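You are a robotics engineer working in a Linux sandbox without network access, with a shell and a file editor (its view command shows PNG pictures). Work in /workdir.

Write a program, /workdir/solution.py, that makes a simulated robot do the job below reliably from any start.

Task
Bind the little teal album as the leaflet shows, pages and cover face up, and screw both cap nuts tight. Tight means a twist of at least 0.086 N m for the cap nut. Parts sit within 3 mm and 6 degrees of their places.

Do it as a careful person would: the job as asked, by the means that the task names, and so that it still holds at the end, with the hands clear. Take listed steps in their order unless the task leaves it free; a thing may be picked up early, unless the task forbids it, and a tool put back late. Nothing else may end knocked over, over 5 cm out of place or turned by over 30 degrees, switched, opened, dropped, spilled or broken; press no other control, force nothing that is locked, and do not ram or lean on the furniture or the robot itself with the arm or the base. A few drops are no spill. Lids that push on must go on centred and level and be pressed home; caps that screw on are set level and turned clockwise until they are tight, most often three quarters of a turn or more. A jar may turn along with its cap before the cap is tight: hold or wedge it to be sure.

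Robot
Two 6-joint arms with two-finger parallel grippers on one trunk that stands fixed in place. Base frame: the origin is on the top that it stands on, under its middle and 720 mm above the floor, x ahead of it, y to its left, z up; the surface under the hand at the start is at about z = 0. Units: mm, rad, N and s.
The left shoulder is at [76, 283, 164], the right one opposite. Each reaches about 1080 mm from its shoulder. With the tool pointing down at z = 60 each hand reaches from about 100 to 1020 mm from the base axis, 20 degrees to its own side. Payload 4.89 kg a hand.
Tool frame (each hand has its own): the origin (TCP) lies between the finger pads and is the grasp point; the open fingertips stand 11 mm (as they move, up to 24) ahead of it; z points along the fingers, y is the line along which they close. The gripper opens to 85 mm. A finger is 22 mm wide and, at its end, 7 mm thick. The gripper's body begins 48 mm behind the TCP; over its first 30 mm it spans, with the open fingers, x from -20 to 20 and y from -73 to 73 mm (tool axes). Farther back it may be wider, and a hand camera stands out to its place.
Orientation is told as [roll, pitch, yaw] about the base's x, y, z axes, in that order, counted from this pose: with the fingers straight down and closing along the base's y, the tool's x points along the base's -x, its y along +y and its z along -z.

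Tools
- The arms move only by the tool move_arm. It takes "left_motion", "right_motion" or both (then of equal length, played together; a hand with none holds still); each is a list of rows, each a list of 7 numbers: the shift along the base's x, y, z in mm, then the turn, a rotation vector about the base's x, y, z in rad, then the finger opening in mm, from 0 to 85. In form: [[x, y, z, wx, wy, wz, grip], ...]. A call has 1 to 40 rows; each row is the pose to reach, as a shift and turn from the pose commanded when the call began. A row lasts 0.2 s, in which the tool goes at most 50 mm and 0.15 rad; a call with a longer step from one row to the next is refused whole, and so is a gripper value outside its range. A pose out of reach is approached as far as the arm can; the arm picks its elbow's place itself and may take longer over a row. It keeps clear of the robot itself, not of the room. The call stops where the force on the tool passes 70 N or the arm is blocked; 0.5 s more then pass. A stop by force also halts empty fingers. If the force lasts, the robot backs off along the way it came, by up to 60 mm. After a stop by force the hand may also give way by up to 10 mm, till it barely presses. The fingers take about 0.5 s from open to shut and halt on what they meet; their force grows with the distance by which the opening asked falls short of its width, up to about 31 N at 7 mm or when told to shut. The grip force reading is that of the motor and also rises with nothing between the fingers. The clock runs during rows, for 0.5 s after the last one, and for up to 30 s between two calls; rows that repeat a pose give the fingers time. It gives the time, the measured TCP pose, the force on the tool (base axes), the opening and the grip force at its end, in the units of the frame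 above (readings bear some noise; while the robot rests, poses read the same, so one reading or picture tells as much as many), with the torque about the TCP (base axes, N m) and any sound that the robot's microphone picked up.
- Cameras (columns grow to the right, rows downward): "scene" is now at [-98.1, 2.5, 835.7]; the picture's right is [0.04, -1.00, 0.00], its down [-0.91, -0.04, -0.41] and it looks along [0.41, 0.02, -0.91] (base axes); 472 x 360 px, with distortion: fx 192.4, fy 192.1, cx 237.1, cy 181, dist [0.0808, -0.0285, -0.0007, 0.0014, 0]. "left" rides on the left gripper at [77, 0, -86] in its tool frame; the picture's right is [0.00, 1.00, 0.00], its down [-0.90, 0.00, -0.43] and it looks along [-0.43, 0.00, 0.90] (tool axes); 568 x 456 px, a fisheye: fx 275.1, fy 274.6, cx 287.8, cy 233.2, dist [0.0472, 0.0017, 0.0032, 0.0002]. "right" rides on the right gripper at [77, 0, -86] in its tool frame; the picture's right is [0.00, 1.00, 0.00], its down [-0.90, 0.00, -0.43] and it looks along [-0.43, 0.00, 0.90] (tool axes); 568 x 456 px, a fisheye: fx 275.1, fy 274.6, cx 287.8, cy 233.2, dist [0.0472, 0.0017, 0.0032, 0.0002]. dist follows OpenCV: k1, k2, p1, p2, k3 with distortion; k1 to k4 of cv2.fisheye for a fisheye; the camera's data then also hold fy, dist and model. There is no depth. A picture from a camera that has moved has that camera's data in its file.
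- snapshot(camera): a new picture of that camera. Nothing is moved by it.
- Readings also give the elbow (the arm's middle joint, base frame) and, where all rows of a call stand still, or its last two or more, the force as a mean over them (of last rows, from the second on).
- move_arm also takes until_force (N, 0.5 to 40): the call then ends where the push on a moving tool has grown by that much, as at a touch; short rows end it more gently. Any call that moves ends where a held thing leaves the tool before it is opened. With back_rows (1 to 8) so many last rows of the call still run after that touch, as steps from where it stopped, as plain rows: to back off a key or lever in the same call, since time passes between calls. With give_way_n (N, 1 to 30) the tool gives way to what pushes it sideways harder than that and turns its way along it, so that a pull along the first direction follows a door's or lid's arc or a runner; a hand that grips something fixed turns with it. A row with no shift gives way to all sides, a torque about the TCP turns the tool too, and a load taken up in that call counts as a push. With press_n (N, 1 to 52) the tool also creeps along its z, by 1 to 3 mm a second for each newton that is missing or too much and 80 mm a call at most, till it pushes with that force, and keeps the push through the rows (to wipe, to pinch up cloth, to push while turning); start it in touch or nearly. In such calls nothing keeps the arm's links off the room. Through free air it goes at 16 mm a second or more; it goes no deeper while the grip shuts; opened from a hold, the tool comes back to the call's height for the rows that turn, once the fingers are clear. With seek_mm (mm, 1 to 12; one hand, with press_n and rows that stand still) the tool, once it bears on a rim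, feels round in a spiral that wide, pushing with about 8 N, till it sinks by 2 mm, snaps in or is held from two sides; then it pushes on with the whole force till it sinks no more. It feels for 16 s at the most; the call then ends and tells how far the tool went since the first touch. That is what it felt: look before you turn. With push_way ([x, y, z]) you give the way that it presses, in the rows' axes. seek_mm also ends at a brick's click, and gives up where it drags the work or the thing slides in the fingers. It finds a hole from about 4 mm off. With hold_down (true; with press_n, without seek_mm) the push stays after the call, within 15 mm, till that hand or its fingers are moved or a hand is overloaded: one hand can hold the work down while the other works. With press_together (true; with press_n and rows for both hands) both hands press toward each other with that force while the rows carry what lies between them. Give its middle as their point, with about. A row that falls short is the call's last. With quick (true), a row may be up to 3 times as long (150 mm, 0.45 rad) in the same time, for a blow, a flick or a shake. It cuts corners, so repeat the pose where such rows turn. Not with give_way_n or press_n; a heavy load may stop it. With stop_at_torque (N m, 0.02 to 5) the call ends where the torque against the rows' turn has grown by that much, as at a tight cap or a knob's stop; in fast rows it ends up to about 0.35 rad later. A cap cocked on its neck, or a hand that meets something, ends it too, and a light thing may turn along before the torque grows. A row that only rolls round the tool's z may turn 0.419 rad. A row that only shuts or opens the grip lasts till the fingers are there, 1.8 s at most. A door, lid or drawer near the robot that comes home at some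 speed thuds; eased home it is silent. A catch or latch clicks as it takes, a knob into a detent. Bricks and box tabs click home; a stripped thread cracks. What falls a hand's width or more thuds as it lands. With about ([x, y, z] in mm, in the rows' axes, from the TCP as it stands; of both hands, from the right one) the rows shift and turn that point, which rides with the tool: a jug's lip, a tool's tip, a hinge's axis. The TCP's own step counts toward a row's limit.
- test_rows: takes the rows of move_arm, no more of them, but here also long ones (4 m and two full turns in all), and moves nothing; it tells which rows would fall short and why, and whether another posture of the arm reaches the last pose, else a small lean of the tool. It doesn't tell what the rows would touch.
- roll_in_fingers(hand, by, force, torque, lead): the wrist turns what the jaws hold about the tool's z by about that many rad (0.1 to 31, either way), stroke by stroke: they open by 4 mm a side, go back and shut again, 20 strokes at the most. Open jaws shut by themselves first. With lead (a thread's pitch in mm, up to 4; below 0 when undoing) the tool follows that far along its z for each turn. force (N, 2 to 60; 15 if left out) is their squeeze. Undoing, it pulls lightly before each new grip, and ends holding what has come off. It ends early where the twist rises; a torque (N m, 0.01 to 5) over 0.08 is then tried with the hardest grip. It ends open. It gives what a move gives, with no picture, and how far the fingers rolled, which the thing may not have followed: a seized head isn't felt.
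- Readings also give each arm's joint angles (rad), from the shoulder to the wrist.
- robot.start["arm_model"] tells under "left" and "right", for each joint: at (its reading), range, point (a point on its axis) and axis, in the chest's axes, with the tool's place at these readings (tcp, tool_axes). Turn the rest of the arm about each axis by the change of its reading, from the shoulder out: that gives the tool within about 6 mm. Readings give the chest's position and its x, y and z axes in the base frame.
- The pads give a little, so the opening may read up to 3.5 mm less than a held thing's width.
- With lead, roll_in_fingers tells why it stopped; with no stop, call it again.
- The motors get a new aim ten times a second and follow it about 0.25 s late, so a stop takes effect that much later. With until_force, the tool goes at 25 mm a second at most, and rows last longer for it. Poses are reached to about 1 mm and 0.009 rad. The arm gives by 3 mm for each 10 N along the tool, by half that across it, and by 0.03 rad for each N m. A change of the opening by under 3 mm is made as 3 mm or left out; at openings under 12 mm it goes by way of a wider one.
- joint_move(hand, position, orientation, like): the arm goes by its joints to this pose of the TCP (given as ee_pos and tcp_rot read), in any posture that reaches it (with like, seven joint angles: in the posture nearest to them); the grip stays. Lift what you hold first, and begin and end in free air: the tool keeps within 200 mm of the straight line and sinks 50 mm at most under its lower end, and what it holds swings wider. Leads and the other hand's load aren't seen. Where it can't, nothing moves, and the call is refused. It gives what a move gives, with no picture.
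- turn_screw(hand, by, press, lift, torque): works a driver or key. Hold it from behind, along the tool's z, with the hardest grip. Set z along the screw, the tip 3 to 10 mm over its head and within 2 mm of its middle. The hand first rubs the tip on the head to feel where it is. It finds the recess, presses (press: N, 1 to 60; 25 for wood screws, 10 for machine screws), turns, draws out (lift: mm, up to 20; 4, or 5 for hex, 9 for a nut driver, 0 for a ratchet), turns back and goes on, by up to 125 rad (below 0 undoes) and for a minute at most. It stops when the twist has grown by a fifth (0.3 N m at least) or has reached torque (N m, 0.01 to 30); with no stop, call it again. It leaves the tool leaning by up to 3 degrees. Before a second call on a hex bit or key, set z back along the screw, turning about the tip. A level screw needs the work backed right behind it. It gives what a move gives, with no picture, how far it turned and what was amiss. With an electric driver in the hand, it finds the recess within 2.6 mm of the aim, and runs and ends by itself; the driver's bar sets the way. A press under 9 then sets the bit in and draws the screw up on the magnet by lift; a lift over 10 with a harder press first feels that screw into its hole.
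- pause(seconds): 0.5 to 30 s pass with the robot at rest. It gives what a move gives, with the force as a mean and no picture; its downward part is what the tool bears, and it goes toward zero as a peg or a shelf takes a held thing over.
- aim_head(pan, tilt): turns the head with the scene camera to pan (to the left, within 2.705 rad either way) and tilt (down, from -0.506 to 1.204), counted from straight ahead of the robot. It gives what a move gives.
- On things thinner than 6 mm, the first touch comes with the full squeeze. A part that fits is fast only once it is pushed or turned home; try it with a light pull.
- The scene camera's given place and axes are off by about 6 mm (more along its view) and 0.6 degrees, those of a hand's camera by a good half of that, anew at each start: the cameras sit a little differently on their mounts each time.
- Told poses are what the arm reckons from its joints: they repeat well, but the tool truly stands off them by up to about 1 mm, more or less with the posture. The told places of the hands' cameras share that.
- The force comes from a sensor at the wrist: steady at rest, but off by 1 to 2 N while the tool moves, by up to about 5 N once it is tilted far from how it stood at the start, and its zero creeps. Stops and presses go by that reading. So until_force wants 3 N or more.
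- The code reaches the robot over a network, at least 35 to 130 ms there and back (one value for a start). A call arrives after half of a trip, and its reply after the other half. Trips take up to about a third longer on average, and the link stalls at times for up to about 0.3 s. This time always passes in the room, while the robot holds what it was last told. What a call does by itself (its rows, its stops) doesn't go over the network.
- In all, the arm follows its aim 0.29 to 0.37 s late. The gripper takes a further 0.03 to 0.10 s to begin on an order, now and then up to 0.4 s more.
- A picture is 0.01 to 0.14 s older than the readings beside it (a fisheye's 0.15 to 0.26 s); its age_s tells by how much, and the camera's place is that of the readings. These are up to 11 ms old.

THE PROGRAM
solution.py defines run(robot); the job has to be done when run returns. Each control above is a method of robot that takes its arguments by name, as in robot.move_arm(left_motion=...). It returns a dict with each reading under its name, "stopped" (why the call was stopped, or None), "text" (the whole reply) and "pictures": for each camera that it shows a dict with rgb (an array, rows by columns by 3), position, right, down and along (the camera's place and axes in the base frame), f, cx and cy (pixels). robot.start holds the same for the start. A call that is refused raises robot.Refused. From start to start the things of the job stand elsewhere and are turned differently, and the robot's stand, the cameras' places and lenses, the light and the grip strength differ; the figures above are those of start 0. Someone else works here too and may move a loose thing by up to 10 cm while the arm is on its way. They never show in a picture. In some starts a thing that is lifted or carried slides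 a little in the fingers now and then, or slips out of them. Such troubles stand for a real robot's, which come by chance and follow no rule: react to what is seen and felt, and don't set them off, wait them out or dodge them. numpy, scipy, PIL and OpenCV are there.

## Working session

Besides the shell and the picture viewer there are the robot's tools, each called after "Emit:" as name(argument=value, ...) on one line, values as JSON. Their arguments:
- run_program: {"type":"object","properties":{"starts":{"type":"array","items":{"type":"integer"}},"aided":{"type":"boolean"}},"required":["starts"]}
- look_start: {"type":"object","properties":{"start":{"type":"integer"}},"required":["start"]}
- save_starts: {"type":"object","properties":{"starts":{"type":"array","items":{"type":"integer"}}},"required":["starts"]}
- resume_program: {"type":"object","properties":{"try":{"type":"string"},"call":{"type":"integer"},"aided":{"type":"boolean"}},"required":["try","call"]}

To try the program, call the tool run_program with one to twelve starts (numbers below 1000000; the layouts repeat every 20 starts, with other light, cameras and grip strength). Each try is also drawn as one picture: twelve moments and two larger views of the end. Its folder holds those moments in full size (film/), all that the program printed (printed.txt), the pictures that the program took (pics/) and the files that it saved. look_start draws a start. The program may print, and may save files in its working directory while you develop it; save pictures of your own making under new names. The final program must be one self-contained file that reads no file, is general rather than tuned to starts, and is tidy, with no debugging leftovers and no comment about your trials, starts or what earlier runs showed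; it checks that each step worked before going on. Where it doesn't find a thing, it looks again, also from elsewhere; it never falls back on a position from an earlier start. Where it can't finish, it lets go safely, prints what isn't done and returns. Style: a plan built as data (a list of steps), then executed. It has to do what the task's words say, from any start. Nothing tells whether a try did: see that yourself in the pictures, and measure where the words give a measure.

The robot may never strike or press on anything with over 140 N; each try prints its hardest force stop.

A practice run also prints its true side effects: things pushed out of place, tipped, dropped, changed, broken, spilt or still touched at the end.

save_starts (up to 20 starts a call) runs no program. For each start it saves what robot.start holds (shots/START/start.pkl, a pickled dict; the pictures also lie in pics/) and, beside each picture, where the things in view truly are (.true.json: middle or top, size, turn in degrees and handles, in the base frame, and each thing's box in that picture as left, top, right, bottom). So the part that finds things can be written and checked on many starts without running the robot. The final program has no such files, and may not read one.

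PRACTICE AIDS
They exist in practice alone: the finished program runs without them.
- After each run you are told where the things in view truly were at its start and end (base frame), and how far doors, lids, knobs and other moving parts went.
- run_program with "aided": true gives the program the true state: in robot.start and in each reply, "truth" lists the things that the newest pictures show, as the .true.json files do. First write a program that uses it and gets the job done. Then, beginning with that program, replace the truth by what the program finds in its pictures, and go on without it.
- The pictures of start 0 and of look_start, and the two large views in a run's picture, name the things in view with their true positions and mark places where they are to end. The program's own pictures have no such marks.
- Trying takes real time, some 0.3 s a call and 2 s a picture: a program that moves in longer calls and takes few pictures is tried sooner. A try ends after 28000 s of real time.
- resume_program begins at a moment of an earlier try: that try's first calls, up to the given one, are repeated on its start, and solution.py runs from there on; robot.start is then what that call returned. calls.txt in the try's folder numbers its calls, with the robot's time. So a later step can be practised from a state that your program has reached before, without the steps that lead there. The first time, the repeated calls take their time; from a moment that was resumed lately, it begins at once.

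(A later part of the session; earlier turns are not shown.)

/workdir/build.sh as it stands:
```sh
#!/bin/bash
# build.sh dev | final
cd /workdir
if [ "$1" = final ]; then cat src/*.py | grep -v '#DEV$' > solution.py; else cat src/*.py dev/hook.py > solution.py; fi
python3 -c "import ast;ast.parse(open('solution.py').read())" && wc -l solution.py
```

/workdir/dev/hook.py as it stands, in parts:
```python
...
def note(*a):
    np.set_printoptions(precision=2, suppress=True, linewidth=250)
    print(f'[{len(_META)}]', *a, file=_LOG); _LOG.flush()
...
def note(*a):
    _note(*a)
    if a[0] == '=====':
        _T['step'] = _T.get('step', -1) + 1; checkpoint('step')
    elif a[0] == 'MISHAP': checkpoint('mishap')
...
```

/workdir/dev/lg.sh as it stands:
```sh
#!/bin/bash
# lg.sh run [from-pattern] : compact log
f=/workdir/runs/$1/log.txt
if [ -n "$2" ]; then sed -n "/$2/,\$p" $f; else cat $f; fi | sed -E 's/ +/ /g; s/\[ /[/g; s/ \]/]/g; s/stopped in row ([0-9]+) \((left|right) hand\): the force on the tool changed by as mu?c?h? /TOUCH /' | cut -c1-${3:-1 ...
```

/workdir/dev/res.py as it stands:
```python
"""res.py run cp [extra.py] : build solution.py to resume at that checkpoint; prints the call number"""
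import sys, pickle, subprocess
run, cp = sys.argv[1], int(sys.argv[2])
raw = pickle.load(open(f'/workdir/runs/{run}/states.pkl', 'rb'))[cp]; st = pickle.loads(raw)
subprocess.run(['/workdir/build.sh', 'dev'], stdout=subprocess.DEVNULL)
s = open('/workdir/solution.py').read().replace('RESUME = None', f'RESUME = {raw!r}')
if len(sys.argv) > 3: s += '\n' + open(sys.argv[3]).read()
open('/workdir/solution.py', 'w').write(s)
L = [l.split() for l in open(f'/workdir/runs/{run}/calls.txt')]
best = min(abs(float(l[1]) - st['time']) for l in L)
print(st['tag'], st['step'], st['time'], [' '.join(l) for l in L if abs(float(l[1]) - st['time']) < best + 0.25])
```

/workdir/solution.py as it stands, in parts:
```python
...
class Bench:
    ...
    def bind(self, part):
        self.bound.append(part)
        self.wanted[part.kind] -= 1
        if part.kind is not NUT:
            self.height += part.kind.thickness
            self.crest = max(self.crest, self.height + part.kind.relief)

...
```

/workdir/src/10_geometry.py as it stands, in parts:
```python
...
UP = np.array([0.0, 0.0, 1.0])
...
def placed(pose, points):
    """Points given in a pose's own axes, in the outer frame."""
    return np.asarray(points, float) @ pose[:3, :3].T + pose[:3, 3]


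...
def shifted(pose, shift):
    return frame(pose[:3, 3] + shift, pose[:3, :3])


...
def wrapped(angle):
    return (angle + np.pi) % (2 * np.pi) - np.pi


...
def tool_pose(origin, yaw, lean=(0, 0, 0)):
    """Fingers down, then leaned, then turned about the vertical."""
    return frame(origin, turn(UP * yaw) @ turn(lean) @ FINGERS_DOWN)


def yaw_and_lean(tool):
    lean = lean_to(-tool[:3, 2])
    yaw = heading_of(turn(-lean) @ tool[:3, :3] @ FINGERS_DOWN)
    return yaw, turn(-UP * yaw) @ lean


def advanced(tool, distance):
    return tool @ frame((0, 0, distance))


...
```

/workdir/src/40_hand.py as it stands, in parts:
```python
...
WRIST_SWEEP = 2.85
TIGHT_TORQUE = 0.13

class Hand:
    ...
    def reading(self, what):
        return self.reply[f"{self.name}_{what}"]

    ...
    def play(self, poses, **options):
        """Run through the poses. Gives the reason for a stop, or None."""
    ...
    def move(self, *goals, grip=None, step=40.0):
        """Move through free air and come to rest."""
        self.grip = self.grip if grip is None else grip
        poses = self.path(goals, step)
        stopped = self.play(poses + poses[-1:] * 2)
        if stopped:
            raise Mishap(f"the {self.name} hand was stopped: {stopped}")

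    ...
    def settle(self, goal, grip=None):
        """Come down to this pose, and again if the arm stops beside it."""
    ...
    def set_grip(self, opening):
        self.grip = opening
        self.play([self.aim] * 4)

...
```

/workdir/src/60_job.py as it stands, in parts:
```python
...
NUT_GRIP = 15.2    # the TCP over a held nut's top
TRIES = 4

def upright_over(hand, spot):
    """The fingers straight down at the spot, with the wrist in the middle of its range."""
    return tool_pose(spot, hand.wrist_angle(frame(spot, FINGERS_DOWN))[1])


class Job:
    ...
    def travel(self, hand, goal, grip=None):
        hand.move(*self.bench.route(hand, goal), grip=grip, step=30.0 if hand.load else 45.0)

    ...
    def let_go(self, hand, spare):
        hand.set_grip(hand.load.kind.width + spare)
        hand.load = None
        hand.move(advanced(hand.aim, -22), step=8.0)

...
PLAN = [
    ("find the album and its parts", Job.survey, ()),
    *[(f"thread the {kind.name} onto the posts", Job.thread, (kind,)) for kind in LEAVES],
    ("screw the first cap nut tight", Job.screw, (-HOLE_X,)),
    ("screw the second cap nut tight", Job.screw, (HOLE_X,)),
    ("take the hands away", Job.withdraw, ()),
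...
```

```bash
cd /workdir; dev/lg.sh 024_start18 "" 200
```

```text
[0] ===== screw the first cap nut tight
 <cp 0 t=345.9>
[2] shifted cap nut [244.3 -240.19 12.31] hd -0.00 lean [0. 0.] to [247.09 -242.39 13.84] hd 0.00 lean [-0. 0.] 0.86
[2] inspect cap nut [245.2 -242.23 18.2] hd 0.00 lean [-0. 0.] 0.89
[2] grasp [245.2 -242.23 33.26] hd -165.00 lean [0. -0.] open 26.0 grounded False cost 0.15
[3] last look [245.1 -241.82 17.88] hd 0.00 lean [-0. 0.] 0.79
[3] feel None [245.51 -242.13 37.5] hd -164.99 lean [0.1 0.2] [0.0, -0.2, 0.2]
[3] feel None [245.31 -242.03 33.4] hd -164.99 lean [0.1 0.2] [0.5, -0.3, 0.3]
[3] gripped opening 17.5 force 19.9 [0.5, -0.1, 0.5] short 0.14
[4] in hand [-0.22 -0.18 -15.22] hd 0.00 lean [-0.2 -0.1] 0.88 was [-0.17 0. -15.2] hd 0.00 lean [-0.2 -0.1] opening 17.5
[5] in hand [-0.22 -0.13 -15.22] hd 0.00 lean [-0.2 -0.1] 0.81 was [-0.22 -0.18 -15.22] hd 0.00 lean [-0.2 -0.1] opening 17.5
[6] post [-0.32 -0.13 0.] 0.98
[7] in hand [-0.18 -0.04 -15.21] hd 0.00 lean [-0.2 -0.1] 0.81 was [-0.22 -0.13 -15.22] hd 0.00 lean [-0.2 -0.1] opening 17.5
[7] line up [0.01 -0.29 -0.16] nudge [0. 0. 0.]
[7] feel TOUCH [320.41 -25.43 56.5] hd -139.72 lean [-0.1 -0.1] [0.2, -0.6, 0.8]
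[8] in hand [-0.26 -0.07 -15.25] hd 0.00 lean [-0.2 -0.1] 0.9 was [-0.18 -0.04 -15.21] hd 0.00 lean [-0.2 -0.1] opening 17.5
[8] nut bottom over tip -3.8552466700908496 [0.12 -0.01]
[8] roll 13.003 6 [320.91 -25.03 54.5] hd -164.30 lean [-0.4 -0.9] 
[8] roll 13.003 6 [320.21 -26.33 53.3] hd -164.87 lean [0.5 0.8] 
[8] roll 11.03 6 the twist at the wrist rose to the torque asked for [319.31 -25.83 52.5] hd 130.10 lean [-0. -0.2] 
[8] roll 0.017 2 the twist at the wrist rose to the torque asked for [320.21 -25.13 51.7] hd -143.79 lean [-0.2 0.] 
[10] nut [319.6 -25.8 36.55] hd -0.00 lean [-0. -0.] 0.89 counted 0.42671288024168774 seen 0.45246627405595063
[10] ===== screw the second cap nut tight
 <cp 1 t=563.7>
[11] gone cap nut [315.72 54.14 7.05] hd -0.00 lean [0. -0.] 0.0
[11] found cap nut [324.43 61.65 15.93] hd 0.00 lean [0. 0.] 0.98
[11] MISHAP the cap nut is no longer where it was
 <cp 2 t=568.8>
[13] inspect cap nut [323.92 61.19 18.2] hd 0.00 lean [0. -0.] 0.92
[13] grasp [323.92 61.19 33.26] hd 150.00 lean [0. -0.] open 26.0 grounded False cost 0.0
[14] last look [324.39 60.16 16.7] hd 0.00 lean [0. -0.] 0.81
[14] feel None [324.19 60.97 37.1] hd 149.81 lean [0.1 -0.2] [0.0, 0.2, 0.2]
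[14] feel None [324.39 60.87 33.4] hd 149.81 lean [0.1 -0.2] [-0.1, 0.1, 0.0]
[14] gripped opening 17.5 force 19.2 [-0.3, 0.4, 0.3] short 0.13
[15] in hand [-0.43 0. -15.2] hd -0.00 lean [-0.2 0.1] 0.9 was [-0.47 0. -15.2] hd -0.00 lean [-0.2 0.1] opening 17.5
[16] in hand [-0.62 -0.03 -15.3] hd -0.00 lean [-0.2 0.1] 0.83 was [-0.43 0. -15.2] hd -0.00 lean [-0.2 0.1] opening 17.5
[17] post [-0.15 0.36 -0.] 0.86
[18] in hand [-0.61 0.04 -15.32] hd -0.00 lean [-0.2 0.1] 0.86 was [-0.62 -0.03 -15.3] hd -0.00 lean [-0.2 0.1] opening 17.5
[18] line up [-0.33 0.29 -0.39] nudge [0. 0. 0.]
[18] feel TOUCH [320.09 -105.63 56.] hd 129.41 lean [0.1 0.1] [0.2, -0.1, 0.5]
[19] in hand [-0.73 -0.02 -15.39] hd -0.00 lean [-0.2 0.1] 0.67 was [-0.61 0.04 -15.32] hd -0.00 lean [-0.2 0.1] opening 17.5
[19] nut bottom over tip -4.428722745662533 [0.23 -0.41]
[19] roll 13.003 6 [320.09 -105.03 54.] hd 104.77 lean [-0.8 0.3] 
[19] roll 13.003 6 [319.89 -104.93 52.] hd 105.00 lean [-0.4 -0.2] 
[19] roll 12.06 7 the twist at the wrist rose to the torque asked for [320.19 -104.63 51.3] hd 150.49 lean [-0.9 -0.2] 
[19] roll 0.0 2 the twist at the wrist rose to the torque asked for [319.79 -105.53 51.2] hd 123.91 lean [0. 0.2] 
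[21] nut [319.59 -104.7 36.24] hd 0.00 lean [-0. 0.] 0.69 counted 0.0 seen 0.03526645515163551
[21] ===== take the hands away
 <cp 3 t=799.8>
```

View /workdir/runs/024_start18/film.png

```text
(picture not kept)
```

```bash
cd /workdir && cat > /tmp/x.py <<'E'
def _twist(job):
    hand = job.busy
    for px, sense in ((-40, -1), (40, +1)):
        tip = placed(hand.jig, (px, 20, 24))
        tool = upright_over(hand, np.r_[tip[:2], 36.1 + NUT_GRIP])
        job.travel(hand, shifted(tool, UP * 20), grip=26.0); hand.settle(tool)
        job.robot.pause(seconds=1); 
        hand.reply = job.robot.pause(seconds=1); note('zero', hand.reading('moment'), hand.reading('force'))
        hand.set_grip(0.0)
        yaw0 = yaw_and_lean(hand.aim)[0]
        for k in range(0, 11):
            if k: hand.play([tool_pose(hand.aim[:3, 3], yaw0 + sense * 0.025 * k)] * 3)
            hand.reply = job.robot.pause(seconds=0.6)
            m = hand.reading('moment')
            t = ''
            if k % 2 == 0:
                r = job.robot.snapshot(camera=hand.name)
                t = [(x['name'][:5], x['centre'], x['yaw']) for x in r['truth'] if x['name'] in ('cap nut', 'front cover')]
            note(k, round(np.degrees(yaw_and_lean(hand.pose)[0] - yaw0), 1), m, hand.reading('force'), t)
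            if sense < 0 and abs(m[2]) > 0.17: break
        hand.set_grip(26.0); hand.move(advanced(hand.aim, -22), step=8.0)
PLAN[9] = ('twist', _twist, ())
E
python3 dev/res.py 024_start18 3 /tmp/x.py
```

```text
step 9 799.8 ['250 799.8 s move_arm', '251 799.9 s snapshot']
```

Emit:
resume_program(try="024_start18", call=251, aided=true)

```text
start 18: the program ran to its end; ended at 881 s after 68 calls; force stops 0; side effects: none; picture: runs/025_start18/film.png
truly, at the start (base frame, mm): yellow album page middle [380.0, -216.0, 16.0], turned 48.0 degrees; spacer strip middle [251.0, 177.0, 12.0], turned -16.0 degrees; pink album page middle [468.0, 238.0, 8.0], turned 111.0 degrees; spacer strip middle [332.0, -360.0, 18.0], turned 144.0 degrees; cream album page middle [421.0, 76.0, 15.0], turned -94.0 degrees; front cover middle [290.0, -395.0, 18.0], turned -88.0 degrees; cap nut middle [324.0, 61.0, 12.0], turned -175.0 degrees; cap nut middle [245.0, -242.0, 12.0], turned -68.0 degrees; album leaflet middle [570.0, -65.0, 133.0], turned -90.0 degrees; quilt square middle [818.0, -382.0, 160.0], its own corners [[973.0, -210.0, 160.0], [669.0, -228.0, 163.0], [674.0, -534.0, 161.0], [977.0, -518.0, 167.0]], 100% lying open; ironing board middle [820.0, -350.0, -281.0], turned -90.0 degrees; album project board middle [340.0, -65.0, 8.0], turned -90.0 degrees; iron heat dial middle [820.0, 45.0, 238.0], turned to 0.0 degrees (shut 0.0, open 270.0); back cover middle [300.0, -65.0, 20.0], turned -90.0 degrees; iron middle [820.0, 60.0, 235.0], turned -90.0 degrees
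truly, at the end (base frame, mm): yellow album page middle [301.0, -65.0, 11.0], turned -90.0 degrees; pink album page middle [300.0, -65.0, 17.0], turned -89.0 degrees; front cover middle [300.0, -65.0, 23.0], turned -90.0 degrees; cap nut middle [320.0, -105.0, 30.0], turned 145.0 degrees; cap nut middle [319.0, -25.0, 30.0], turned -78.0 degrees; back cover middle [300.0, -65.0, 20.0], turned -90.0 degrees; album project board middle [340.0, -65.0, 8.0], turned -90.0 degrees; album leaflet middle [570.0, -65.0, 133.0], turned -90.0 degrees
truly, parts that move: iron heat dial turns from 0 (shut) to 270 (open) degrees: 0 at the start, 0 to 0 on the way, 0 at the end
The album is bound.
```

```bash
cd /workdir; dev/lg.sh 025_start18 "" 220
```

```text
[0] ===== twist
 <cp 0 t=799.9>
[0] zero [-0.02, -0.04, -0.03] [-0.2, 0.2, 0.1]
[0] 0 0.1 [-0.16, 0.01, -0.02] [0.2, -0.3, 0.7] [('front', [300.0, -65.0, 23.0], -90.0), ('cap n', [320.0, -105.0, 30.0], 131.0), ('cap n', [320.0, -25.0, 30.0], -66.0)]
[0] 1 -1.4 [-0.05, 0.02, 0.0] [-0.4, -0.1, 0.4] 
[0] 2 -2.8 [0.01, -0.05, 0.0] [0.6, -0.2, 0.0] [('front', [300.0, -65.0, 23.0], -91.0), ('cap n', [319.0, -105.0, 30.0], 131.0), ('cap n', [320.0, -25.0, 30.0], -69.0)]
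[0] 3 -4.2 [-0.03, -0.07, 0.01] [0.3, 0.1, 0.2] 
[0] 4 -5.7 [-0.06, -0.1, 0.0] [0.2, 0.0, 0.0] [('front', [300.0, -65.0, 23.0], -91.0), ('cap n', [320.0, -105.0, 30.0], 131.0), ('cap n', [320.0, -25.0, 30.0], -72.0)]
[0] 5 -7.5 [0.02, -0.05, 0.0] [-0.1, -0.1, 0.2] 
[0] 6 -8.6 [0.0, -0.12, 0.02] [-0.7, 0.0, 0.3] [('front', [300.0, -65.0, 23.0], -91.0), ('cap n', [320.0, -105.0, 30.0], 131.0), ('cap n', [320.0, -25.0, 30.0], -74.0)]
[0] 7 -10.1 [-0.03, -0.11, 0.01] [-0.9, 0.2, 0.3] 
[0] 8 -11.5 [-0.03, -0.06, -0.01] [-0.3, 0.2, -0.1] [('front', [300.0, -65.0, 23.0], -91.0), ('cap n', [320.0, -105.0, 30.0], 131.0), ('cap n', [320.0, -25.0, 30.0], -77.0)]
[0] 9 -12.9 [-0.03, -0.08, -0.01] [-0.6, 0.2, 0.3] 
[0] 10 -14.3 [0.0, -0.08, 0.0] [-0.5, 0.2, 0.6] [('front', [300.0, -65.0, 23.0], -91.0), ('cap n', [320.0, -105.0, 30.0], 131.0), ('cap n', [320.0, -25.0, 30.0], -79.0)]
[0] zero [-0.04, -0.05, -0.04] [-0.2, 0.5, 0.3]
[0] 0 -0.2 [0.02, -0.11, -0.05] [-0.3, 0.4, 0.4] [('front', [300.0, -65.0, 23.0], -91.0), ('cap n', [320.0, -105.0, 30.0], 131.0), ('cap n', [320.0, -25.0, 30.0], -79.0)]
[0] 1 1.3 [-0.01, -0.1, -0.08] [0.6, 0.4, 0.2] 
[0] 2 2.8 [-0.02, -0.17, -0.09] [0.5, 0.5, 0.0] [('front', [300.0, -65.0, 23.0], -90.0), ('cap n', [320.0, -105.0, 30.0], 133.0), ('cap n', [320.0, -25.0, 30.0], -78.0)]
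[0] 3 4.3 [0.04, -0.16, -0.08] [0.0, 0.3, 0.0] 
[0] 4 5.7 [0.03, -0.15, -0.07] [0.0, 0.2, -0.1] [('front', [300.0, -65.0, 23.0], -90.0), ('cap n', [320.0, -105.0, 30.0], 136.0), ('cap n', [320.0, -25.0, 30.0], -78.0)]
[0] 5 7.2 [0.03, -0.11, -0.06] [-0.3, 0.2, 0.1] 
[0] 6 8.6 [-0.02, -0.08, -0.09] [0.7, -1.0, 0.1] [('front', [300.0, -65.0, 23.0], -90.0), ('cap n', [319.0, -105.0, 30.0], 139.0), ('cap n', [319.0, -25.0, 30.0], -79.0)]
[0] 7 10.1 [0.0, -0.09, -0.07] [-0.5, 0.3, -0.3] 
[0] 8 11.6 [0.12, -0.16, -0.07] [-0.3, -0.1, 0.2] [('front', [300.0, -65.0, 23.0], -90.0), ('cap n', [320.0, -105.0, 30.0], 142.0), ('cap n', [319.0, -25.0, 30.0], -79.0)]
[0] 9 12.8 [0.05, -0.14, -0.07] [-0.5, 0.0, 0.1] 
[0] 10 14.3 [0.06, -0.19, -0.07] [0.3, -0.1, 0.1] [('front', [300.0, -65.0, 23.0], -90.0), ('cap n', [320.0, -105.0, 30.0], 145.0), ('cap n', [320.0, -25.0, 30.0], -78.0)]
```

```bash
cd /workdir && cat > /tmp/x.py <<'E'
def _zero(job, hand, n=4):
    ms = []
    for _ in range(n):
        hand.reply = job.robot.pause(seconds=0.6); ms.append(hand.reading('moment')[2])
    return np.mean(ms), ms
def _twist(job):
    hand = job.busy
    for px, sense, step, count in ((-40, -1, 0.1, 24), (40, +1, 0.2, 13)):
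        tip = placed(hand.jig, (px, 20, 24))
        tool = upright_over(hand, np.r_[tip[:2], 36.1 + NUT_GRIP])
        job.travel(hand, shifted(tool, UP * 20), grip=26.0); hand.settle(tool)
        zero, ms = _zero(job, hand); note('zero', ms)
        hand.set_grip(0.0)
        yaw0 = yaw_and_lean(hand.aim)[0]
        for k in range(0, count + 1):
            if k: hand.play([tool_pose(hand.aim[:3, 3], yaw0 + sense * step * k)])
            first = hand.reading('moment')[2]; txt = [l for l in hand.reply['text'].split('\n') if 'sound' in l or 'hear' in l or 'crack' in l]
            m, ms = _zero(job, hand, 2)
            t = ''
            if k % 3 == 0:
                r = job.robot.snapshot(camera=hand.name)
                t = [(x['name'][:5], x['centre'][2], x['yaw']) for x in r['truth'] if x['name'] in ('cap nut', 'front cover')]
            note(k, round(np.degrees(wrapped(yaw_and_lean(hand.pose)[0] - yaw0)), 1), 'first', round(first - zero, 3), 'rest', np.array(ms) - zero, txt, t)
            if abs(m - zero) > 0.24: break
        hand.set_grip(26.0); note('zero', _zero(job, hand)[1]); hand.move(advanced(hand.aim, -22), step=8.0)
PLAN[9] = ('twist', _twist, ())
E
python3 dev/res.py 024_start18 3 /tmp/x.py
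```

```text
step 9 799.8 ['250 799.8 s move_arm', '251 799.9 s snapshot']
```

Emit:
resume_program(try="024_start18", call=251, aided=true)

```text
start 18: the program ran to its end; ended at 972 s after 155 calls; force stops 0; side effects: none; picture: runs/026_start18/film.png
truly, at the start (base frame, mm): yellow album page middle [380.0, -216.0, 16.0], turned 48.0 degrees; spacer strip middle [251.0, 177.0, 12.0], turned -16.0 degrees; pink album page middle [468.0, 238.0, 8.0], turned 111.0 degrees; spacer strip middle [332.0, -360.0, 18.0], turned 144.0 degrees; cream album page middle [421.0, 76.0, 15.0], turned -94.0 degrees; front cover middle [290.0, -395.0, 18.0], turned -88.0 degrees; cap nut middle [324.0, 61.0, 12.0], turned -175.0 degrees; cap nut middle [245.0, -242.0, 12.0], turned -68.0 degrees; album leaflet middle [570.0, -65.0, 133.0], turned -90.0 degrees; quilt square middle [818.0, -382.0, 160.0], its own corners [[973.0, -210.0, 160.0], [669.0, -228.0, 163.0], [674.0, -534.0, 161.0], [977.0, -518.0, 167.0]], 100% lying open; ironing board middle [820.0, -350.0, -281.0], turned -90.0 degrees; album project board middle [340.0, -65.0, 8.0], turned -90.0 degrees; iron heat dial middle [820.0, 45.0, 238.0], turned to 0.0 degrees (shut 0.0, open 270.0); back cover middle [300.0, -65.0, 20.0], turned -90.0 degrees; iron middle [820.0, 60.0, 235.0], turned -90.0 degrees
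truly, at the end (base frame, mm): yellow album page middle [301.0, -66.0, 12.0], turned -90.0 degrees; spacer strip middle [320.0, -66.0, 13.0], turned -90.0 degrees; pink album page middle [301.0, -66.0, 17.0], turned -90.0 degrees; front cover middle [300.0, -66.0, 23.0], turned -90.0 degrees; cap nut middle [320.0, -106.0, 31.0], turned -80.0 degrees; cap nut middle [320.0, -26.0, 30.0], turned -109.0 degrees; back cover middle [300.0, -66.0, 20.0], turned -90.0 degrees; album project board middle [340.0, -65.0, 8.0], turned -90.0 degrees; album leaflet middle [570.0, -65.0, 133.0], turned -90.0 degrees
truly, parts that move: iron heat dial turns from 0 (shut) to 270 (open) degrees: 0 at the start, 0 to 0 on the way, 0 at the end
The album is bound.
```

```bash
cd /workdir; dev/lg.sh 026_start18 "" 220
```

```text
[0] ===== twist
 <cp 0 t=799.9>
[0] zero [-0.03, -0.04, -0.03, -0.04]
[0] 0 -0.1 first -0.005 rest [-0.01 -0.02] [] [('front', 23.0, -90.0), ('cap n', 30.0, 131.0), ('cap n', 30.0, -66.0)]
[0] 1 -5.3 first 0.145 rest [0.05 0.03] [] 
[0] 2 -11.3 first 0.205 rest [0.07 0.04] [] 
[0] 3 -17.1 first 0.145 rest [0.06 0.04] [] [('front', 23.0, -91.0), ('cap n', 30.0, 131.0), ('cap n', 30.0, -79.0)]
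[0] 4 -23.1 first 0.185 rest [0.07 0.04] [] 
[0] 5 -28.9 first 0.235 rest [0.09 0.05] [] 
[0] 6 -34.6 first 0.225 rest [0.09 0.06] [] [('front', 23.0, -91.0), ('cap n', 30.0, 131.0), ('cap n', 30.0, -87.0)]
[0] 7 -40.3 first 0.205 rest [0.06 0.06] [] 
[0] 8 -46.0 first 0.215 rest [0.08 0.05] [] 
[0] 9 -51.9 first 0.225 rest [0.09 0.04] [] [('front', 23.0, -91.0), ('cap n', 30.0, 131.0), ('cap n', 30.0, -95.0)]
[0] 10 -57.6 first 0.155 rest [0.08 0.05] [] 
[0] 11 -63.3 first 0.245 rest [0.09 0.04] [] 
[0] 12 -69.1 first 0.255 rest [0.11 0.06] [] [('front', 23.0, -91.0), ('cap n', 30.0, 131.0), ('cap n', 30.0, -101.0)]
[0] 13 -74.8 first 0.285 rest [0.12 0.09] [] 
[0] 14 -80.4 first 0.255 rest [0.11 0.07] [] 
[0] 15 -86.2 first 0.175 rest [0.15 0.09] [] [('front', 23.0, -91.0), ('cap n', 30.0, 131.0), ('cap n', 30.0, -106.0)]
[0] 16 -92.1 first 0.145 rest [0.09 0.06] [] 
[0] 17 -97.6 first 0.215 rest [0.15 0.12] [] 
[0] 18 -103.6 first 0.225 rest [0.11 0.07] [] [('front', 23.0, -91.0), ('cap n', 30.0, 131.0), ('cap n', 30.0, -107.0)]
[0] 19 -109.2 first 0.205 rest [0.1 0.06] [] 
[0] 20 -114.7 first 0.175 rest [0.1 0.06] [] 
[0] 21 -120.7 first 0.255 rest [0.12 0.08] [] [('front', 23.0, -91.0), ('cap n', 30.0, 131.0), ('cap n', 30.0, -109.0)]
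[0] 22 -126.1 first 0.295 rest [0.14 0.09] [] 
[0] 23 -132.0 first 0.215 rest [0.1 0.08] [] 
[0] 24 -137.8 first 0.165 rest [0.14 0.08] [] [('front', 23.0, -91.0), ('cap n', 30.0, 131.0), ('cap n', 30.0, -110.0)]
[0] zero [-0.04, -0.04, -0.04, -0.05]
[0] zero [-0.03, -0.03, -0.03, -0.03]
[0] 0 -0.0 first 0.0 rest [0. 0.] [] [('front', 23.0, -91.0), ('cap n', 30.0, 131.0), ('cap n', 30.0, -110.0)]
[0] 1 11.3 first -0.08 rest [-0.04 -0.04] [] 
[0] 2 22.7 first -0.05 rest [-0.04 -0.05] [] 
[0] 3 34.4 first -0.03 rest [-0.02 -0.01] [] [('front', 23.0, -90.0), ('cap n', 30.0, 165.0), ('cap n', 30.0, -109.0)]
[0] 4 45.7 first -0.03 rest [-0.02 -0.01] [] 
[0] 5 57.2 first -0.03 rest [-0.02 -0.02] [] 
[0] 6 69.1 first -0.03 rest [-0.02 -0.03] [] [('front', 23.0, -90.0), ('cap n', 31.0, -160.0), ('cap n', 30.0, -109.0)]
[0] 7 80.3 first -0.03 rest [-0.02 -0.01] [] 
[0] 8 91.8 first -0.04 rest [-0.02 -0.02] [] 
[0] 9 103.1 first -0.03 rest [-0.02 -0.02] [] [('front', 23.0, -90.0), ('cap n', 31.0, -126.0), ('cap n', 30.0, -109.0)]
[0] 10 114.6 first -0.04 rest [-0.02 -0.02] [] 
[0] 11 126.1 first -0.04 rest [-0.03 -0.04] [] 
[0] 12 137.8 first -0.02 rest [-0.03 -0.02] [] [('front', 23.0, -90.0), ('cap n', 31.0, -92.0), ('cap n', 30.0, -109.0)]
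[0] 13 149.0 first -0.03 rest [-0.03 -0.03] [] 
[0] zero [-0.04, -0.04, -0.05, -0.05]
```

```bash
cd /workdir && sed -i 's/^TIGHT_TORQUE = 0.13/TIGHT_TORQUE = 0.17    # N m, about twice what counts as tight/' src/40_hand.py && sed -i 's/^TRIES = 4/TRIES = 6/' src/60_job.py && cat > dev/noroll.py <<'E'
def _no_tighten(self, hand, nut, tip):
    if hand.load: self.let_go(hand, 8.0)
    self.bench.loose.remove(nut); self.bench.bind(nut)
Job.tighten = _no_tighten
E
./build.sh dev && cat dev/noroll.py >> solution.py
```

```text
1562 solution.py
```

Emit:
run_program(starts=[1,11,15,19,0,3], aided=true)

```text
start 1: the program ran to its end; ended at 517 s after 276 calls; force stops 0; side effects: none; picture: runs/027_start1/film.png
truly, at the start (base frame, mm): yellow album page middle [369.0, -243.0, 15.0], turned 133.0 degrees; spacer strip middle [319.0, 64.0, 8.0], turned -39.0 degrees; pink album page middle [424.0, 289.0, 14.0], turned 167.0 degrees; spacer strip middle [216.0, -206.0, 7.0], turned -61.0 degrees; cream album page middle [359.0, 152.0, 15.0], turned 136.0 degrees; front cover middle [290.0, -395.0, 18.0], turned -88.0 degrees; cap nut middle [209.0, -158.0, 6.0], turned -73.0 degrees; cap nut middle [346.0, -441.0, 12.0], turned 152.0 degrees; quilt square middle [818.0, -382.0, 160.0], its own corners [[973.0, -210.0, 160.0], [669.0, -228.0, 163.0], [674.0, -534.0, 161.0], [977.0, -518.0, 167.0]], 100% lying open; ironing board middle [820.0, -350.0, -281.0], turned -90.0 degrees; iron heat dial middle [820.0, 45.0, 238.0], turned to 0.0 degrees (shut 0.0, open 270.0); iron middle [820.0, 60.0, 235.0], turned -90.0 degrees; album leaflet middle [570.0, -65.0, 133.0], turned -90.0 degrees
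truly, at the end (base frame, mm): yellow album page middle [301.0, -66.0, 11.0], turned -90.0 degrees; pink album page middle [301.0, -66.0, 16.0], turned -90.0 degrees; cream album page middle [301.0, -66.0, 20.0], turned -90.0 degrees; front cover middle [301.0, -66.0, 23.0], turned -90.0 degrees; cap nut middle [321.0, -106.0, 35.0], turned -161.0 degrees; cap nut middle [321.0, -26.0, 35.0], turned -138.0 degrees
truly, parts that move: iron heat dial turns from 0 (shut) to 270 (open) degrees: 0 at the start, 0 to 0 on the way, 0 at the end
The album is bound.

start 11: the program ran to its end; ended at 486 s after 252 calls; force stops 0; side effects: none; picture: runs/027_start11/film.png
truly, at the start (base frame, mm): yellow album page middle [380.0, -203.0, 16.0], turned -11.0 degrees; spacer strip middle [243.0, 99.0, 8.0], turned -15.0 degrees; pink album page middle [331.0, 245.0, 14.0], turned -164.0 degrees; spacer strip middle [426.0, -344.0, 13.0], turned 96.0 degrees; cream album page middle [397.0, 56.0, 17.0], turned -116.0 degrees; front cover middle [290.0, -395.0, 18.0], turned -88.0 degrees; cap nut middle [275.0, -289.0, 12.0], turned -147.0 degrees; cap nut middle [445.0, -422.0, 12.0], turned -53.0 degrees; quilt square middle [818.0, -382.0, 160.0], its own corners [[973.0, -210.0, 160.0], [669.0, -228.0, 163.0], [674.0, -534.0, 161.0], [977.0, -518.0, 167.0]], 100% lying open; ironing board middle [820.0, -350.0, -281.0], turned -90.0 degrees; iron heat dial middle [820.0, 45.0, 238.0], turned to 0.0 degrees (shut 0.0, open 270.0); album leaflet middle [570.0, -65.0, 133.0], turned -90.0 degrees; iron middle [820.0, 60.0, 235.0], turned -90.0 degrees; album project board middle [340.0, -65.0, 8.0], turned -90.0 degrees; back cover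 middle [300.0, -65.0, 20.0], turned -90.0 degrees
truly, at the end (base frame, mm): yellow album page middle [300.0, -65.0, 11.0], turned -90.0 degrees; pink album page middle [300.0, -65.0, 16.0], turned -89.0 degrees; cream album page middle [300.0, -66.0, 20.0], turned -90.0 degrees; front cover middle [300.0, -65.0, 23.0], turned -90.0 degrees; cap nut middle [320.0, -105.0, 35.0], turned -116.0 degrees; cap nut middle [319.0, -25.0, 35.0], turned 3.0 degrees
truly, parts that move: iron heat dial turns from 0 (shut) to 270 (open) degrees: 0 at the start, 0 to 0 on the way, 0 at the end
The album is bound.

start 15: the program ran to its end; ended at 517 s after 271 calls; force stops 0; side effects: none; picture: runs/027_start15/film.png
truly, at the start (base frame, mm): yellow album page middle [374.0, -158.0, 15.0], turned -39.0 degrees; spacer strip middle [291.0, 205.0, 18.0], turned 64.0 degrees; pink album page middle [418.0, 349.0, 14.0], turned -180.0 degrees; spacer strip middle [215.0, -249.0, 12.0], turned 134.0 degrees; cream album page middle [378.0, 183.0, 15.0], turned 32.0 degrees; front cover middle [290.0, -345.0, 18.0], turned -88.0 degrees; cap nut middle [247.0, -134.0, 12.0], turned -79.0 degrees; cap nut middle [246.0, 1.0, 12.0], turned -134.0 degrees; quilt square middle [818.0, -332.0, 160.0], its own corners [[973.0, -160.0, 160.0], [669.0, -178.0, 163.0], [674.0, -484.0, 161.0], [977.0, -468.0, 167.0]], 100% lying open; ironing board middle [820.0, -300.0, -281.0], turned -90.0 degrees; album leaflet middle [570.0, -15.0, 133.0], turned -90.0 degrees; iron heat dial middle [820.0, 95.0, 238.0], turned to 0.0 degrees (shut 0.0, open 270.0); iron middle [820.0, 110.0, 235.0], turned -90.0 degrees; album project board middle [340.0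, -15.0, 8.0], turned -90.0 degrees
truly, at the end (base frame, mm): yellow album page middle [299.0, -16.0, 11.0], turned -90.0 degrees; pink album page middle [299.0, -16.0, 16.0], turned -91.0 degrees; cream album page middle [299.0, -16.0, 20.0], turned -90.0 degrees; front cover middle [299.0, -16.0, 23.0], turned -91.0 degrees; cap nut middle [319.0, 24.0, 35.0], turned -64.0 degrees; cap nut middle [319.0, -56.0, 35.0], turned -97.0 degrees
truly, parts that move: iron heat dial turns from 0 (shut) to 270 (open) degrees: 0 at the start, 0 to 0 on the way, 0 at the end
The album is bound.

start 19: the program ran to its end; ended at 298 s after 148 calls; force stops 0; side effects: none; picture: runs/027_start19/film.png
truly, at the start (base frame, mm): yellow album page middle [404.0, -160.0, 16.0], turned -105.0 degrees; spacer strip middle [304.0, 158.0, 13.0], turned -116.0 degrees; pink album page middle [393.0, 299.0, 16.0], turned 102.0 degrees; spacer strip middle [444.0, -366.0, 8.0], turned -176.0 degrees; cream album page middle [374.0, 55.0, 17.0], turned 92.0 degrees; front cover middle [290.0, -395.0, 18.0], turned -88.0 degrees; cap nut middle [316.0, -196.0, 12.0], turned 135.0 degrees; cap nut middle [213.0, -267.0, 9.0], turned -146.0 degrees; quilt square middle [818.0, -382.0, 160.0], its own corners [[973.0, -210.0, 160.0], [669.0, -228.0, 163.0], [674.0, -534.0, 161.0], [977.0, -518.0, 167.0]], 100% lying open; album leaflet middle [570.0, -65.0, 133.0], turned -90.0 degrees; iron heat dial middle [820.0, 45.0, 238.0], turned to 0.0 degrees (shut 0.0, open 270.0); ironing board middle [820.0, -350.0, -281.0], turned -90.0 degrees; iron middle [820.0, 60.0, 235.0], turned -90.0 degrees; album project board middle [340.0, -65.0, 8.0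], turned -90.0 degrees; back cover middle [300.0, -65.0, 20.0], turned -90.0 degrees
truly, at the end (base frame, mm): yellow album page middle [300.0, -65.0, 12.0], turned -90.0 degrees; spacer strip middle [304.0, 158.0, 13.0], turned -116.0 degrees; pink album page middle [300.0, -65.0, 17.0], turned -90.0 degrees; cream album page middle [374.0, 55.0, 17.0], turned 92.0 degrees; front cover middle [290.0, -395.0, 18.0], turned -88.0 degrees; cap nut middle [316.0, -196.0, 12.0], turned 135.0 degrees; cap nut middle [213.0, -267.0, 9.0], turned -146.0 degrees
truly, parts that move: iron heat dial turns from 0 (shut) to 270 (open) degrees: 0 at the start, 0 to 0 on the way, 0 at the end
Stopped: the spacer strip is no longer where it was. Not done: thread the spacer strip onto the posts; thread the cream page onto the posts; thread the front cover onto the posts; screw the first cap nut tight; screw the second cap nut tight

start 0: the program ran to its end; ended at 445 s after 242 calls; force stops 0; side effects: none; picture: runs/027_start0/film.png
truly, at the start (base frame, mm): yellow album page middle [367.0, -147.0, 18.0], turned -105.0 degrees; spacer strip middle [183.0, 208.0, 8.0], turned -17.0 degrees; pink album page middle [277.0, 348.0, 15.0], turned -122.0 degrees; spacer strip middle [264.0, -298.0, 21.0], turned 171.0 degrees; cream album page middle [339.0, 183.0, 15.0], turned 139.0 degrees; front cover middle [240.0, -345.0, 18.0], turned -88.0 degrees; cap nut middle [398.0, -250.0, 12.0], turned 81.0 degrees; cap nut middle [252.0, -133.0, 12.0], turned -104.0 degrees; album leaflet middle [520.0, -15.0, 133.0], turned -90.0 degrees; quilt square middle [768.0, -332.0, 160.0], its own corners [[923.0, -160.0, 160.0], [619.0, -178.0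, 163.0], [624.0, -484.0, 161.0], [927.0, -468.0, 167.0]], 100% lying open; ironing board middle [770.0, -300.0, -281.0], turned -90.0 degrees; iron heat dial middle [770.0, 95.0, 238.0], turned to 0.0 degrees (shut 0.0, open 270.0); iron middle [770.0, 110.0, 235.0], turned -90.0 degrees; album project board middle [290.0, -15.0, 8.0], turned -90.0 degrees; back cover middle [250.0, -15.0, 20.0], turned -90.0 degrees
truly, at the end (base frame, mm): yellow album page middle [250.0, -16.0, 11.0], turned -90.0 degrees; pink album page middle [251.0, -16.0, 16.0], turned -90.0 degrees; cream album page middle [251.0, -16.0, 20.0], turned -90.0 degrees; front cover middle [250.0, -16.0, 23.0], turned -90.0 degrees; cap nut middle [270.0, -56.0, 35.0], turned 123.0 degrees; cap nut middle [270.0, 24.0, 35.0], turned -85.0 degrees
truly, parts that move: iron heat dial turns from 0 (shut) to 270 (open) degrees: 0 at the start, 0 to 0 on the way, 0 at the end
The album is bound.

start 3: the program ran to its end; ended at 487 s after 253 calls; force stops 0; side effects: none; picture: runs/027_start3/film.png
truly, at the start (base frame, mm): yellow album page middle [351.0, -259.0, 9.0], turned 59.0 degrees; spacer strip middle [300.0, 29.0, 8.0], turned -174.0 degrees; pink album page middle [364.0, 369.0, 11.0], turned 160.0 degrees; spacer strip middle [415.0, -354.0, 15.0], turned -175.0 degrees; cream album page middle [349.0, 100.0, 13.0], turned 145.0 degrees; front cover middle [290.0, -395.0, 18.0], turned -88.0 degrees; cap nut middle [224.0, -14.0, 12.0], turned -30.0 degrees; cap nut middle [455.0, -451.0, 12.0], turned 162.0 degrees; album leaflet middle [570.0, -65.0, 133.0], turned -90.0 degrees; iron heat dial middle [820.0, 45.0, 238.0], turned to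 0.0 degrees (shut 0.0, open 270.0); iron middle [820.0, 60.0, 235.0], turned -90.0 degrees; album project board middle [340.0, -65.0, 8.0], turned -90.0 degrees; back cover middle [300.0, -65.0, 20.0], turned -90.0 degrees; quilt square middle [818.0, -382.0, 160.0], its own corners [[973.0, -210.0, 160.0], [669.0, -228.0, 163.0], [674.0, -534.0, 161.0], [977.0, -518.0, 167.0]], 100% lying open; ironing board middle [820.0, -350.0, -281.0], turned -90.0 degrees
truly, at the end (base frame, mm): yellow album page middle [300.0, -66.0, 11.0], turned -90.0 degrees; pink album page middle [301.0, -66.0, 16.0], turned -90.0 degrees; cream album page middle [301.0, -66.0, 20.0], turned -90.0 degrees; front cover middle [300.0, -66.0, 23.0], turned -90.0 degrees; cap nut middle [320.0, -106.0, 35.0], turned 166.0 degrees; cap nut middle [320.0, -26.0, 35.0], turned 172.0 degrees
truly, parts that move: iron heat dial turns from 0 (shut) to 270 (open) degrees: 0 at the start, 0 to 0 on the way, 0 at the end
The album is bound.
```

```bash
cd /workdir; for r in runs/027_*; do echo "== $r"; grep -E "MISHAP|Traceback|in the way|lay down|post \[|nut bottom" $r/log.txt | cut -c1-200; done
```

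```text
== runs/027_start0
[16] MISHAP the yellow page has moved
[75] post [-0.1  -0.52  0.  ] 0.98
[78] nut bottom over tip -3.8490306189260792 [0.19 0.31]
[84] post [-0.1  -0.77  0.  ] 1.0
[86] nut bottom over tip -3.7228426587747094 [0.08 0.23]
== runs/027_start1
[29] MISHAP the spacer strip does not lie down on the stack
[51] MISHAP the cream page sits askew in the fingers
[51] lay down cream page [310.66 235.46   8.2 ] hd 89.87 lean [0. 0.] on edge False
[71] post [ 0.21 -0.21  0.  ] 1.0
[73] nut bottom over tip -3.415994821564283 [0.2  0.04]
[80] MISHAP the cap nut has to be stood level first
[80] lay down cap nut [ 249.69 -184.4    18.2 ] hd -90.13 lean [0. 0.] on edge False
[83] MISHAP the right hand was stopped: stopped in row 6 (right hand): the held thing left the tool; the commanded pose is now the measured one
[90] post [ 0.74 -0.23 -0.  ] 0.93
[92] nut bottom over tip -3.5914404952054966 [-0.03 -0.42]
== runs/027_start11
[17] MISHAP the yellow page sits askew in the fingers
[17] lay down yellow page [ 294.35 -204.81    8.1 ] hd 0.02 lean [0. 0.] on edge False
[35] MISHAP the pink page sits askew in the fingers
[35] lay down pink page [309.18 255.2    8.11] hd -89.98 lean [0. 0.] on edge False
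[72] post [-0.06  0.22  0.  ] 1.0
[76] nut bottom over tip -4.306253750756575 [-0.17 -0.39]
[82] post [-0.05 -0.37  0.  ] 0.98
[84] nut bottom over tip -3.924602134344184 [0.24 0.16]
== runs/027_start15
[17] MISHAP the yellow page sits askew in the fingers
[17] lay down yellow page [ 309.7  -175.91    8.  ] hd -90.04 lean [0. 0.] on edge False
[17] MISHAP the right hand was stopped: stopped in row 8 (right hand): the held thing left the tool; the commanded pose is now the measured one
[38] MISHAP the left hand was stopped: stopped in row 7 (left hand): the held thing left the tool; the commanded pose is now the measured one
[59] MISHAP the left hand was stopped: stopped in row 5 (left hand): the held thing left the tool; the commanded pose is now the measured one
[81] post [-0.49 -0.23  0.  ] 0.93
[83] nut bottom over tip -4.0010241284295915 [0.54 0.06]
[89] post [-0.61 -0.78  0.  ] 1.0
[93] nut bottom over tip -4.958814650058407 [0.34 0.55]
== runs/027_start19
[37] MISHAP the spacer strip is no longer where it was
[41] MISHAP the spacer strip is no longer where it was
[45] MISHAP the spacer strip is no longer where it was
[49] MISHAP the spacer strip is no longer where it was
[53] MISHAP the spacer strip is no longer where it was
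[57] MISHAP the spacer strip is no longer where it was
== runs/027_start3
[67] MISHAP the cap nut has to be stood level first
[67] lay down cap nut [250.17  55.57  18.3 ] hd -90.14 lean [0. 0.] on edge False
[71] MISHAP the cap nut has to be stood level first
[71] lay down cap nut [ 428.92 -444.88   18.3 ] hd -90.14 lean [0. 0.] on edge False
[77] post [-0.3   0.27  0.  ] 0.98
[79] nut bottom over tip -3.5579077430559636 [0.01 0.16]
[85] post [-0.14  0.06  0.  ] 1.0
[87] nut bottom over tip -3.338820737636162 [-0.01 -0.18]
```

```bash
cd /workdir && dev/lg.sh 027_start19 "" 170 | sed -n '1,20p'; dev/lg.sh 027_start19 "" 170 | tail -32; echo; dev/lg.sh 027_start3 "first cap" 170 | head -32; python3 dev/pv.py 027_start19 1.0 3 37 38 39 40 41
```

```text
[0] ===== find the album and its parts
[10] feel TOUCH [291.94 -65.85 32.9] hd 89.93 lean [-0.1 -0.1] [-0.2, 0.1, 0.4]
[10] jig right [299.99 -65.89 8.8] hd -90.15 lean [-0. 0.] 0.92 [-1.53 3.14 4.]
[14] feel TOUCH [292.07 -64.73 33.1] hd 89.99 lean [-0. -0.1] [-0.1, -0.1, 0.6]
[14] jig left [299.66 -64.72 9.] hd -90.13 lean [-0. 0.] 0.92 [2.13 1.72 7.47]
[14] board [339.91 -65.28 6.] hd -90.07 lean [-0. 0.] leaflet [473.9 -69.43 0.] hd -90.07 lean [-0. 0.]
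[14] found yellow page [404.54 -161.52 15.42] hd -104.56 lean [-6.1 -0.3] 0.99
[14] found spacer strip [305.03 158.55 12.47] hd -116.39 lean [21.9 43.6] 0.89
[14] found spacer strip [443.98 -367.64 9.94] hd -176.30 lean [0.7 0.1] 0.86
[14] found pink page [392.71 299.37 16.12] hd 102.20 lean [5.6 0.6] 0.98
[14] found cream page [373.79 54.72 17.54] hd 91.39 lean [-0.5 -0.2] 0.94
[14] found front cover [289.54 -396.42 19.32] hd -88.07 lean [0.1 -0.6] 0.99
[14] found cap nut [315.66 -197.02 19.19] hd 0.00 lean [-0. 0.] 1.0
[14] found cap nut [213.88 -267.94 15.47] hd -0.00 lean [-0. 0.] 0.98
[14] ===== thread the yellow page onto the posts
 <cp 0 t=74.4>
[15] inspect yellow page [404.04 -161. 15.14] hd -104.73 lean [-6.1 -0.9] 0.98
[15] grasp [403.79 -159.38 30.36] hd -104.73 lean [-6.1 -0.9] open 64.0 grounded False cost 0.04
[16] last look [404.19 -160.98 15.49] hd -104.70 lean [-5.9 -0.7] 0.94
[16] feel None [403.74 -158.55 34.1] hd -104.60 lean [-6.1 -1.] [0.1, 0.1, 0.7]
[33] in hand [0.22 -0.08 -15.72] hd 179.85 lean [0.3 0.2] 0.95 was [0.01 -0. -15.64] hd 179.91 lean [0.2 0.1] opening 55.8
[34] in hand [0.15 -0.09 -15.69] hd 179.86 lean [0.3 0.2] 0.95 was [0.22 -0.08 -15.72] hd 179.85 lean [0.3 0.2] opening 55.8
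[34] line up [0.37 -0.08 -0.49 0.32 -0.08 -0.73] nudge [0. 0. 0.]
[34] feel None [299.27 -64.53 35.1] hd -89.99 lean [0.1 -0.4] [0.3, 0.3, 0.2]
[35] in hand [0.27 -0.09 -15.74] hd 179.85 lean [0.4 0.2] 0.82 was [0.15 -0.09 -15.69] hd 179.86 lean [0.3 0.2] opening 55.8
[35] lowered [299.6 -64.41 19.51] hd -90.11 lean [-0.2 -0.1] holes [-40.31 19.92 10.39 39.69 19.95 10.66]
[36] seated? [299.4 -64.53 16.92] hd -90.08 lean [-0. 0.5] 0.9 rise [0.73 0.76]
[36] ===== thread the spacer strip onto the posts
 <cp 3 t=211.6>
[37] gone spacer strip [305.03 158.55 12.47] hd -116.39 lean [21.9 43.6] 0.0
[37] MISHAP the spacer strip is no longer where it was
 <cp 4 t=214.7>
[40] found spacer strip [304.48 158.74 13.17] hd 63.54 lean [20.8 41.9] 0.64
[41] gone spacer strip [304.48 158.74 13.17] hd 63.54 lean [20.8 41.9] 0.0
[41] MISHAP the spacer strip is no longer where it was
 <cp 5 t=230.5>
[44] found spacer strip [304.57 158.63 12.96] hd 63.53 lean [20.7 41.8] 0.67
[45] gone spacer strip [304.57 158.63 12.96] hd 63.53 lean [20.7 41.8] 0.0
[45] MISHAP the spacer strip is no longer where it was
 <cp 6 t=246.3>
[48] found spacer strip [304.34 158.72 13.16] hd 63.47 lean [20.6 41.7] 0.62
[49] gone spacer strip [304.34 158.72 13.16] hd 63.47 lean [20.6 41.7] 0.0
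[49] MISHAP the spacer strip is no longer where it was
 <cp 7 t=262.2>
[52] found spacer strip [304.46 158.6 12.97] hd 63.50 lean [20.5 41.9] 0.63
[53] gone spacer strip [304.46 158.6 12.97] hd 63.50 lean [20.5 41.9] 0.0
[53] MISHAP the spacer strip is no longer where it was
 <cp 8 t=277.6>
[56] found spacer strip [304.43 158.7 13.04] hd 63.54 lean [20.7 41.8] 0.66
[57] gone spacer strip [304.43 158.7 13.04] hd 63.54 lean [20.7 41.8] 0.0
[57] MISHAP the spacer strip is no longer where it was
 <cp 9 t=293.1>

[63] ===== screw the first cap nut tight
 <cp 6 t=344.3>
[65] inspect cap nut [223.32 -13.59 18.3] hd -0.00 lean [-0. 0.] 0.9
[65] grasp [223.32 -13.59 33.36] hd -135.00 lean [0. -0.] open 26.0 grounded False cost 0.0
[66] last look [222.99 -13.43 18.15] hd -0.00 lean [0. 0.] 0.93
[66] feel None [223.16 -13.35 37.] hd -135.02 lean [-0. -0.2] [-1.2, 0.9, 0.7]
[66] feel None [223.06 -13.15 33.3] hd -135.02 lean [-0. -0.2] [-0.6, 0.3, 0.8]
[66] gripped opening 17.6 force 17.0 [-1.1, -0.2, 0.6] short -0.06
[67] in hand [-0.38 0.5 -15.19] hd 0.00 lean [-0.2 -0.2] 0.88 was [-0.4 0. -15.2] hd 0.00 lean [-0.2 -0.2] opening 17.6
[67] MISHAP the cap nut has to be stood level first
 <cp 7 t=366.9>
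[67] lay down cap nut [250.17 55.57 18.3] hd -90.14 lean [0. 0.] on edge False
[67] feel TOUCH [249.56 54.75 33.2] hd 89.99 lean [0.1 -0.2] [-0.7, 0.8, 0.4]
[69] inspect cap nut [454.42 -450.43 18.3] hd 0.00 lean [0. -0.] 0.89
[69] grasp [454.42 -450.43 33.36] hd 150.00 lean [0. -0.] open 26.0 grounded False cost 0.0
[70] last look [455.62 -450.97 16.36] hd 0.00 lean [-0. -0.] 0.88
[70] feel None [455.06 -450.55 37.6] hd 150.09 lean [0. -0.] [-0.6, 0.4, 0.6]
[70] feel None [454.66 -450.35 33.4] hd 150.09 lean [-0.1 -0.1] [-0.3, 0.1, 0.2]
[70] gripped opening 17.6 force 17.1 [-0.2, 0.3, 0.2] short 0.04
[71] in hand [-0.31 0.31 -15.23] hd -0.00 lean [0. 0.1] 0.9 was [-0.08 0. -15.1] hd 0.00 lean [0. 0.1] opening 17.6
[71] MISHAP the cap nut has to be stood level first
 <cp 8 t=401.1>
[71] lay down cap nut [428.92 -444.88 18.3] hd -90.14 lean [0. 0.] on edge False
[71] feel TOUCH [429.06 -445.55 33.4] hd 89.82 lean [-0.2 0.] [-0.1, 0.4, 1.5]
[73] inspect cap nut [428.93 -445.37 18.3] hd -90.14 lean [-0. 0.] 0.89
[73] grasp [428.93 -445.37 33.36] hd 150.00 lean [0. -0.] open 26.0 grounded False cost 0.0
[74] last look [429.77 -446.06 16.85] hd -90.14 lean [-0. 0.] 0.86
[74] feel None [429.26 -445.55 37.8] hd 149.98 lean [0.2 0.1] [-0.2, 0.1, 0.6]
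[74] feel None [429.16 -445.45 33.4] hd 149.98 lean [0.2 0.] [-0.3, 0.7, 0.3]
[74] gripped opening 18.0 force 17.3 [-0.2, 0.3, 0.1] short 0.04
[75] in hand [-0.32 0.32 -15.19] hd 0.00 lean [-0.1 -0.1] 0.81 was [-0.16 0. -15.1] hd 0.00 lean [-0.1 -0.1] opening 18.0
[76] in hand [-0.26 0.46 -15.18] hd 0.00 lean [-0.1 -0.1] 0.81 was [-0.32 0.32 -15.19] hd 0.00 lean [-0.1 -0.1] opening 18.0
```

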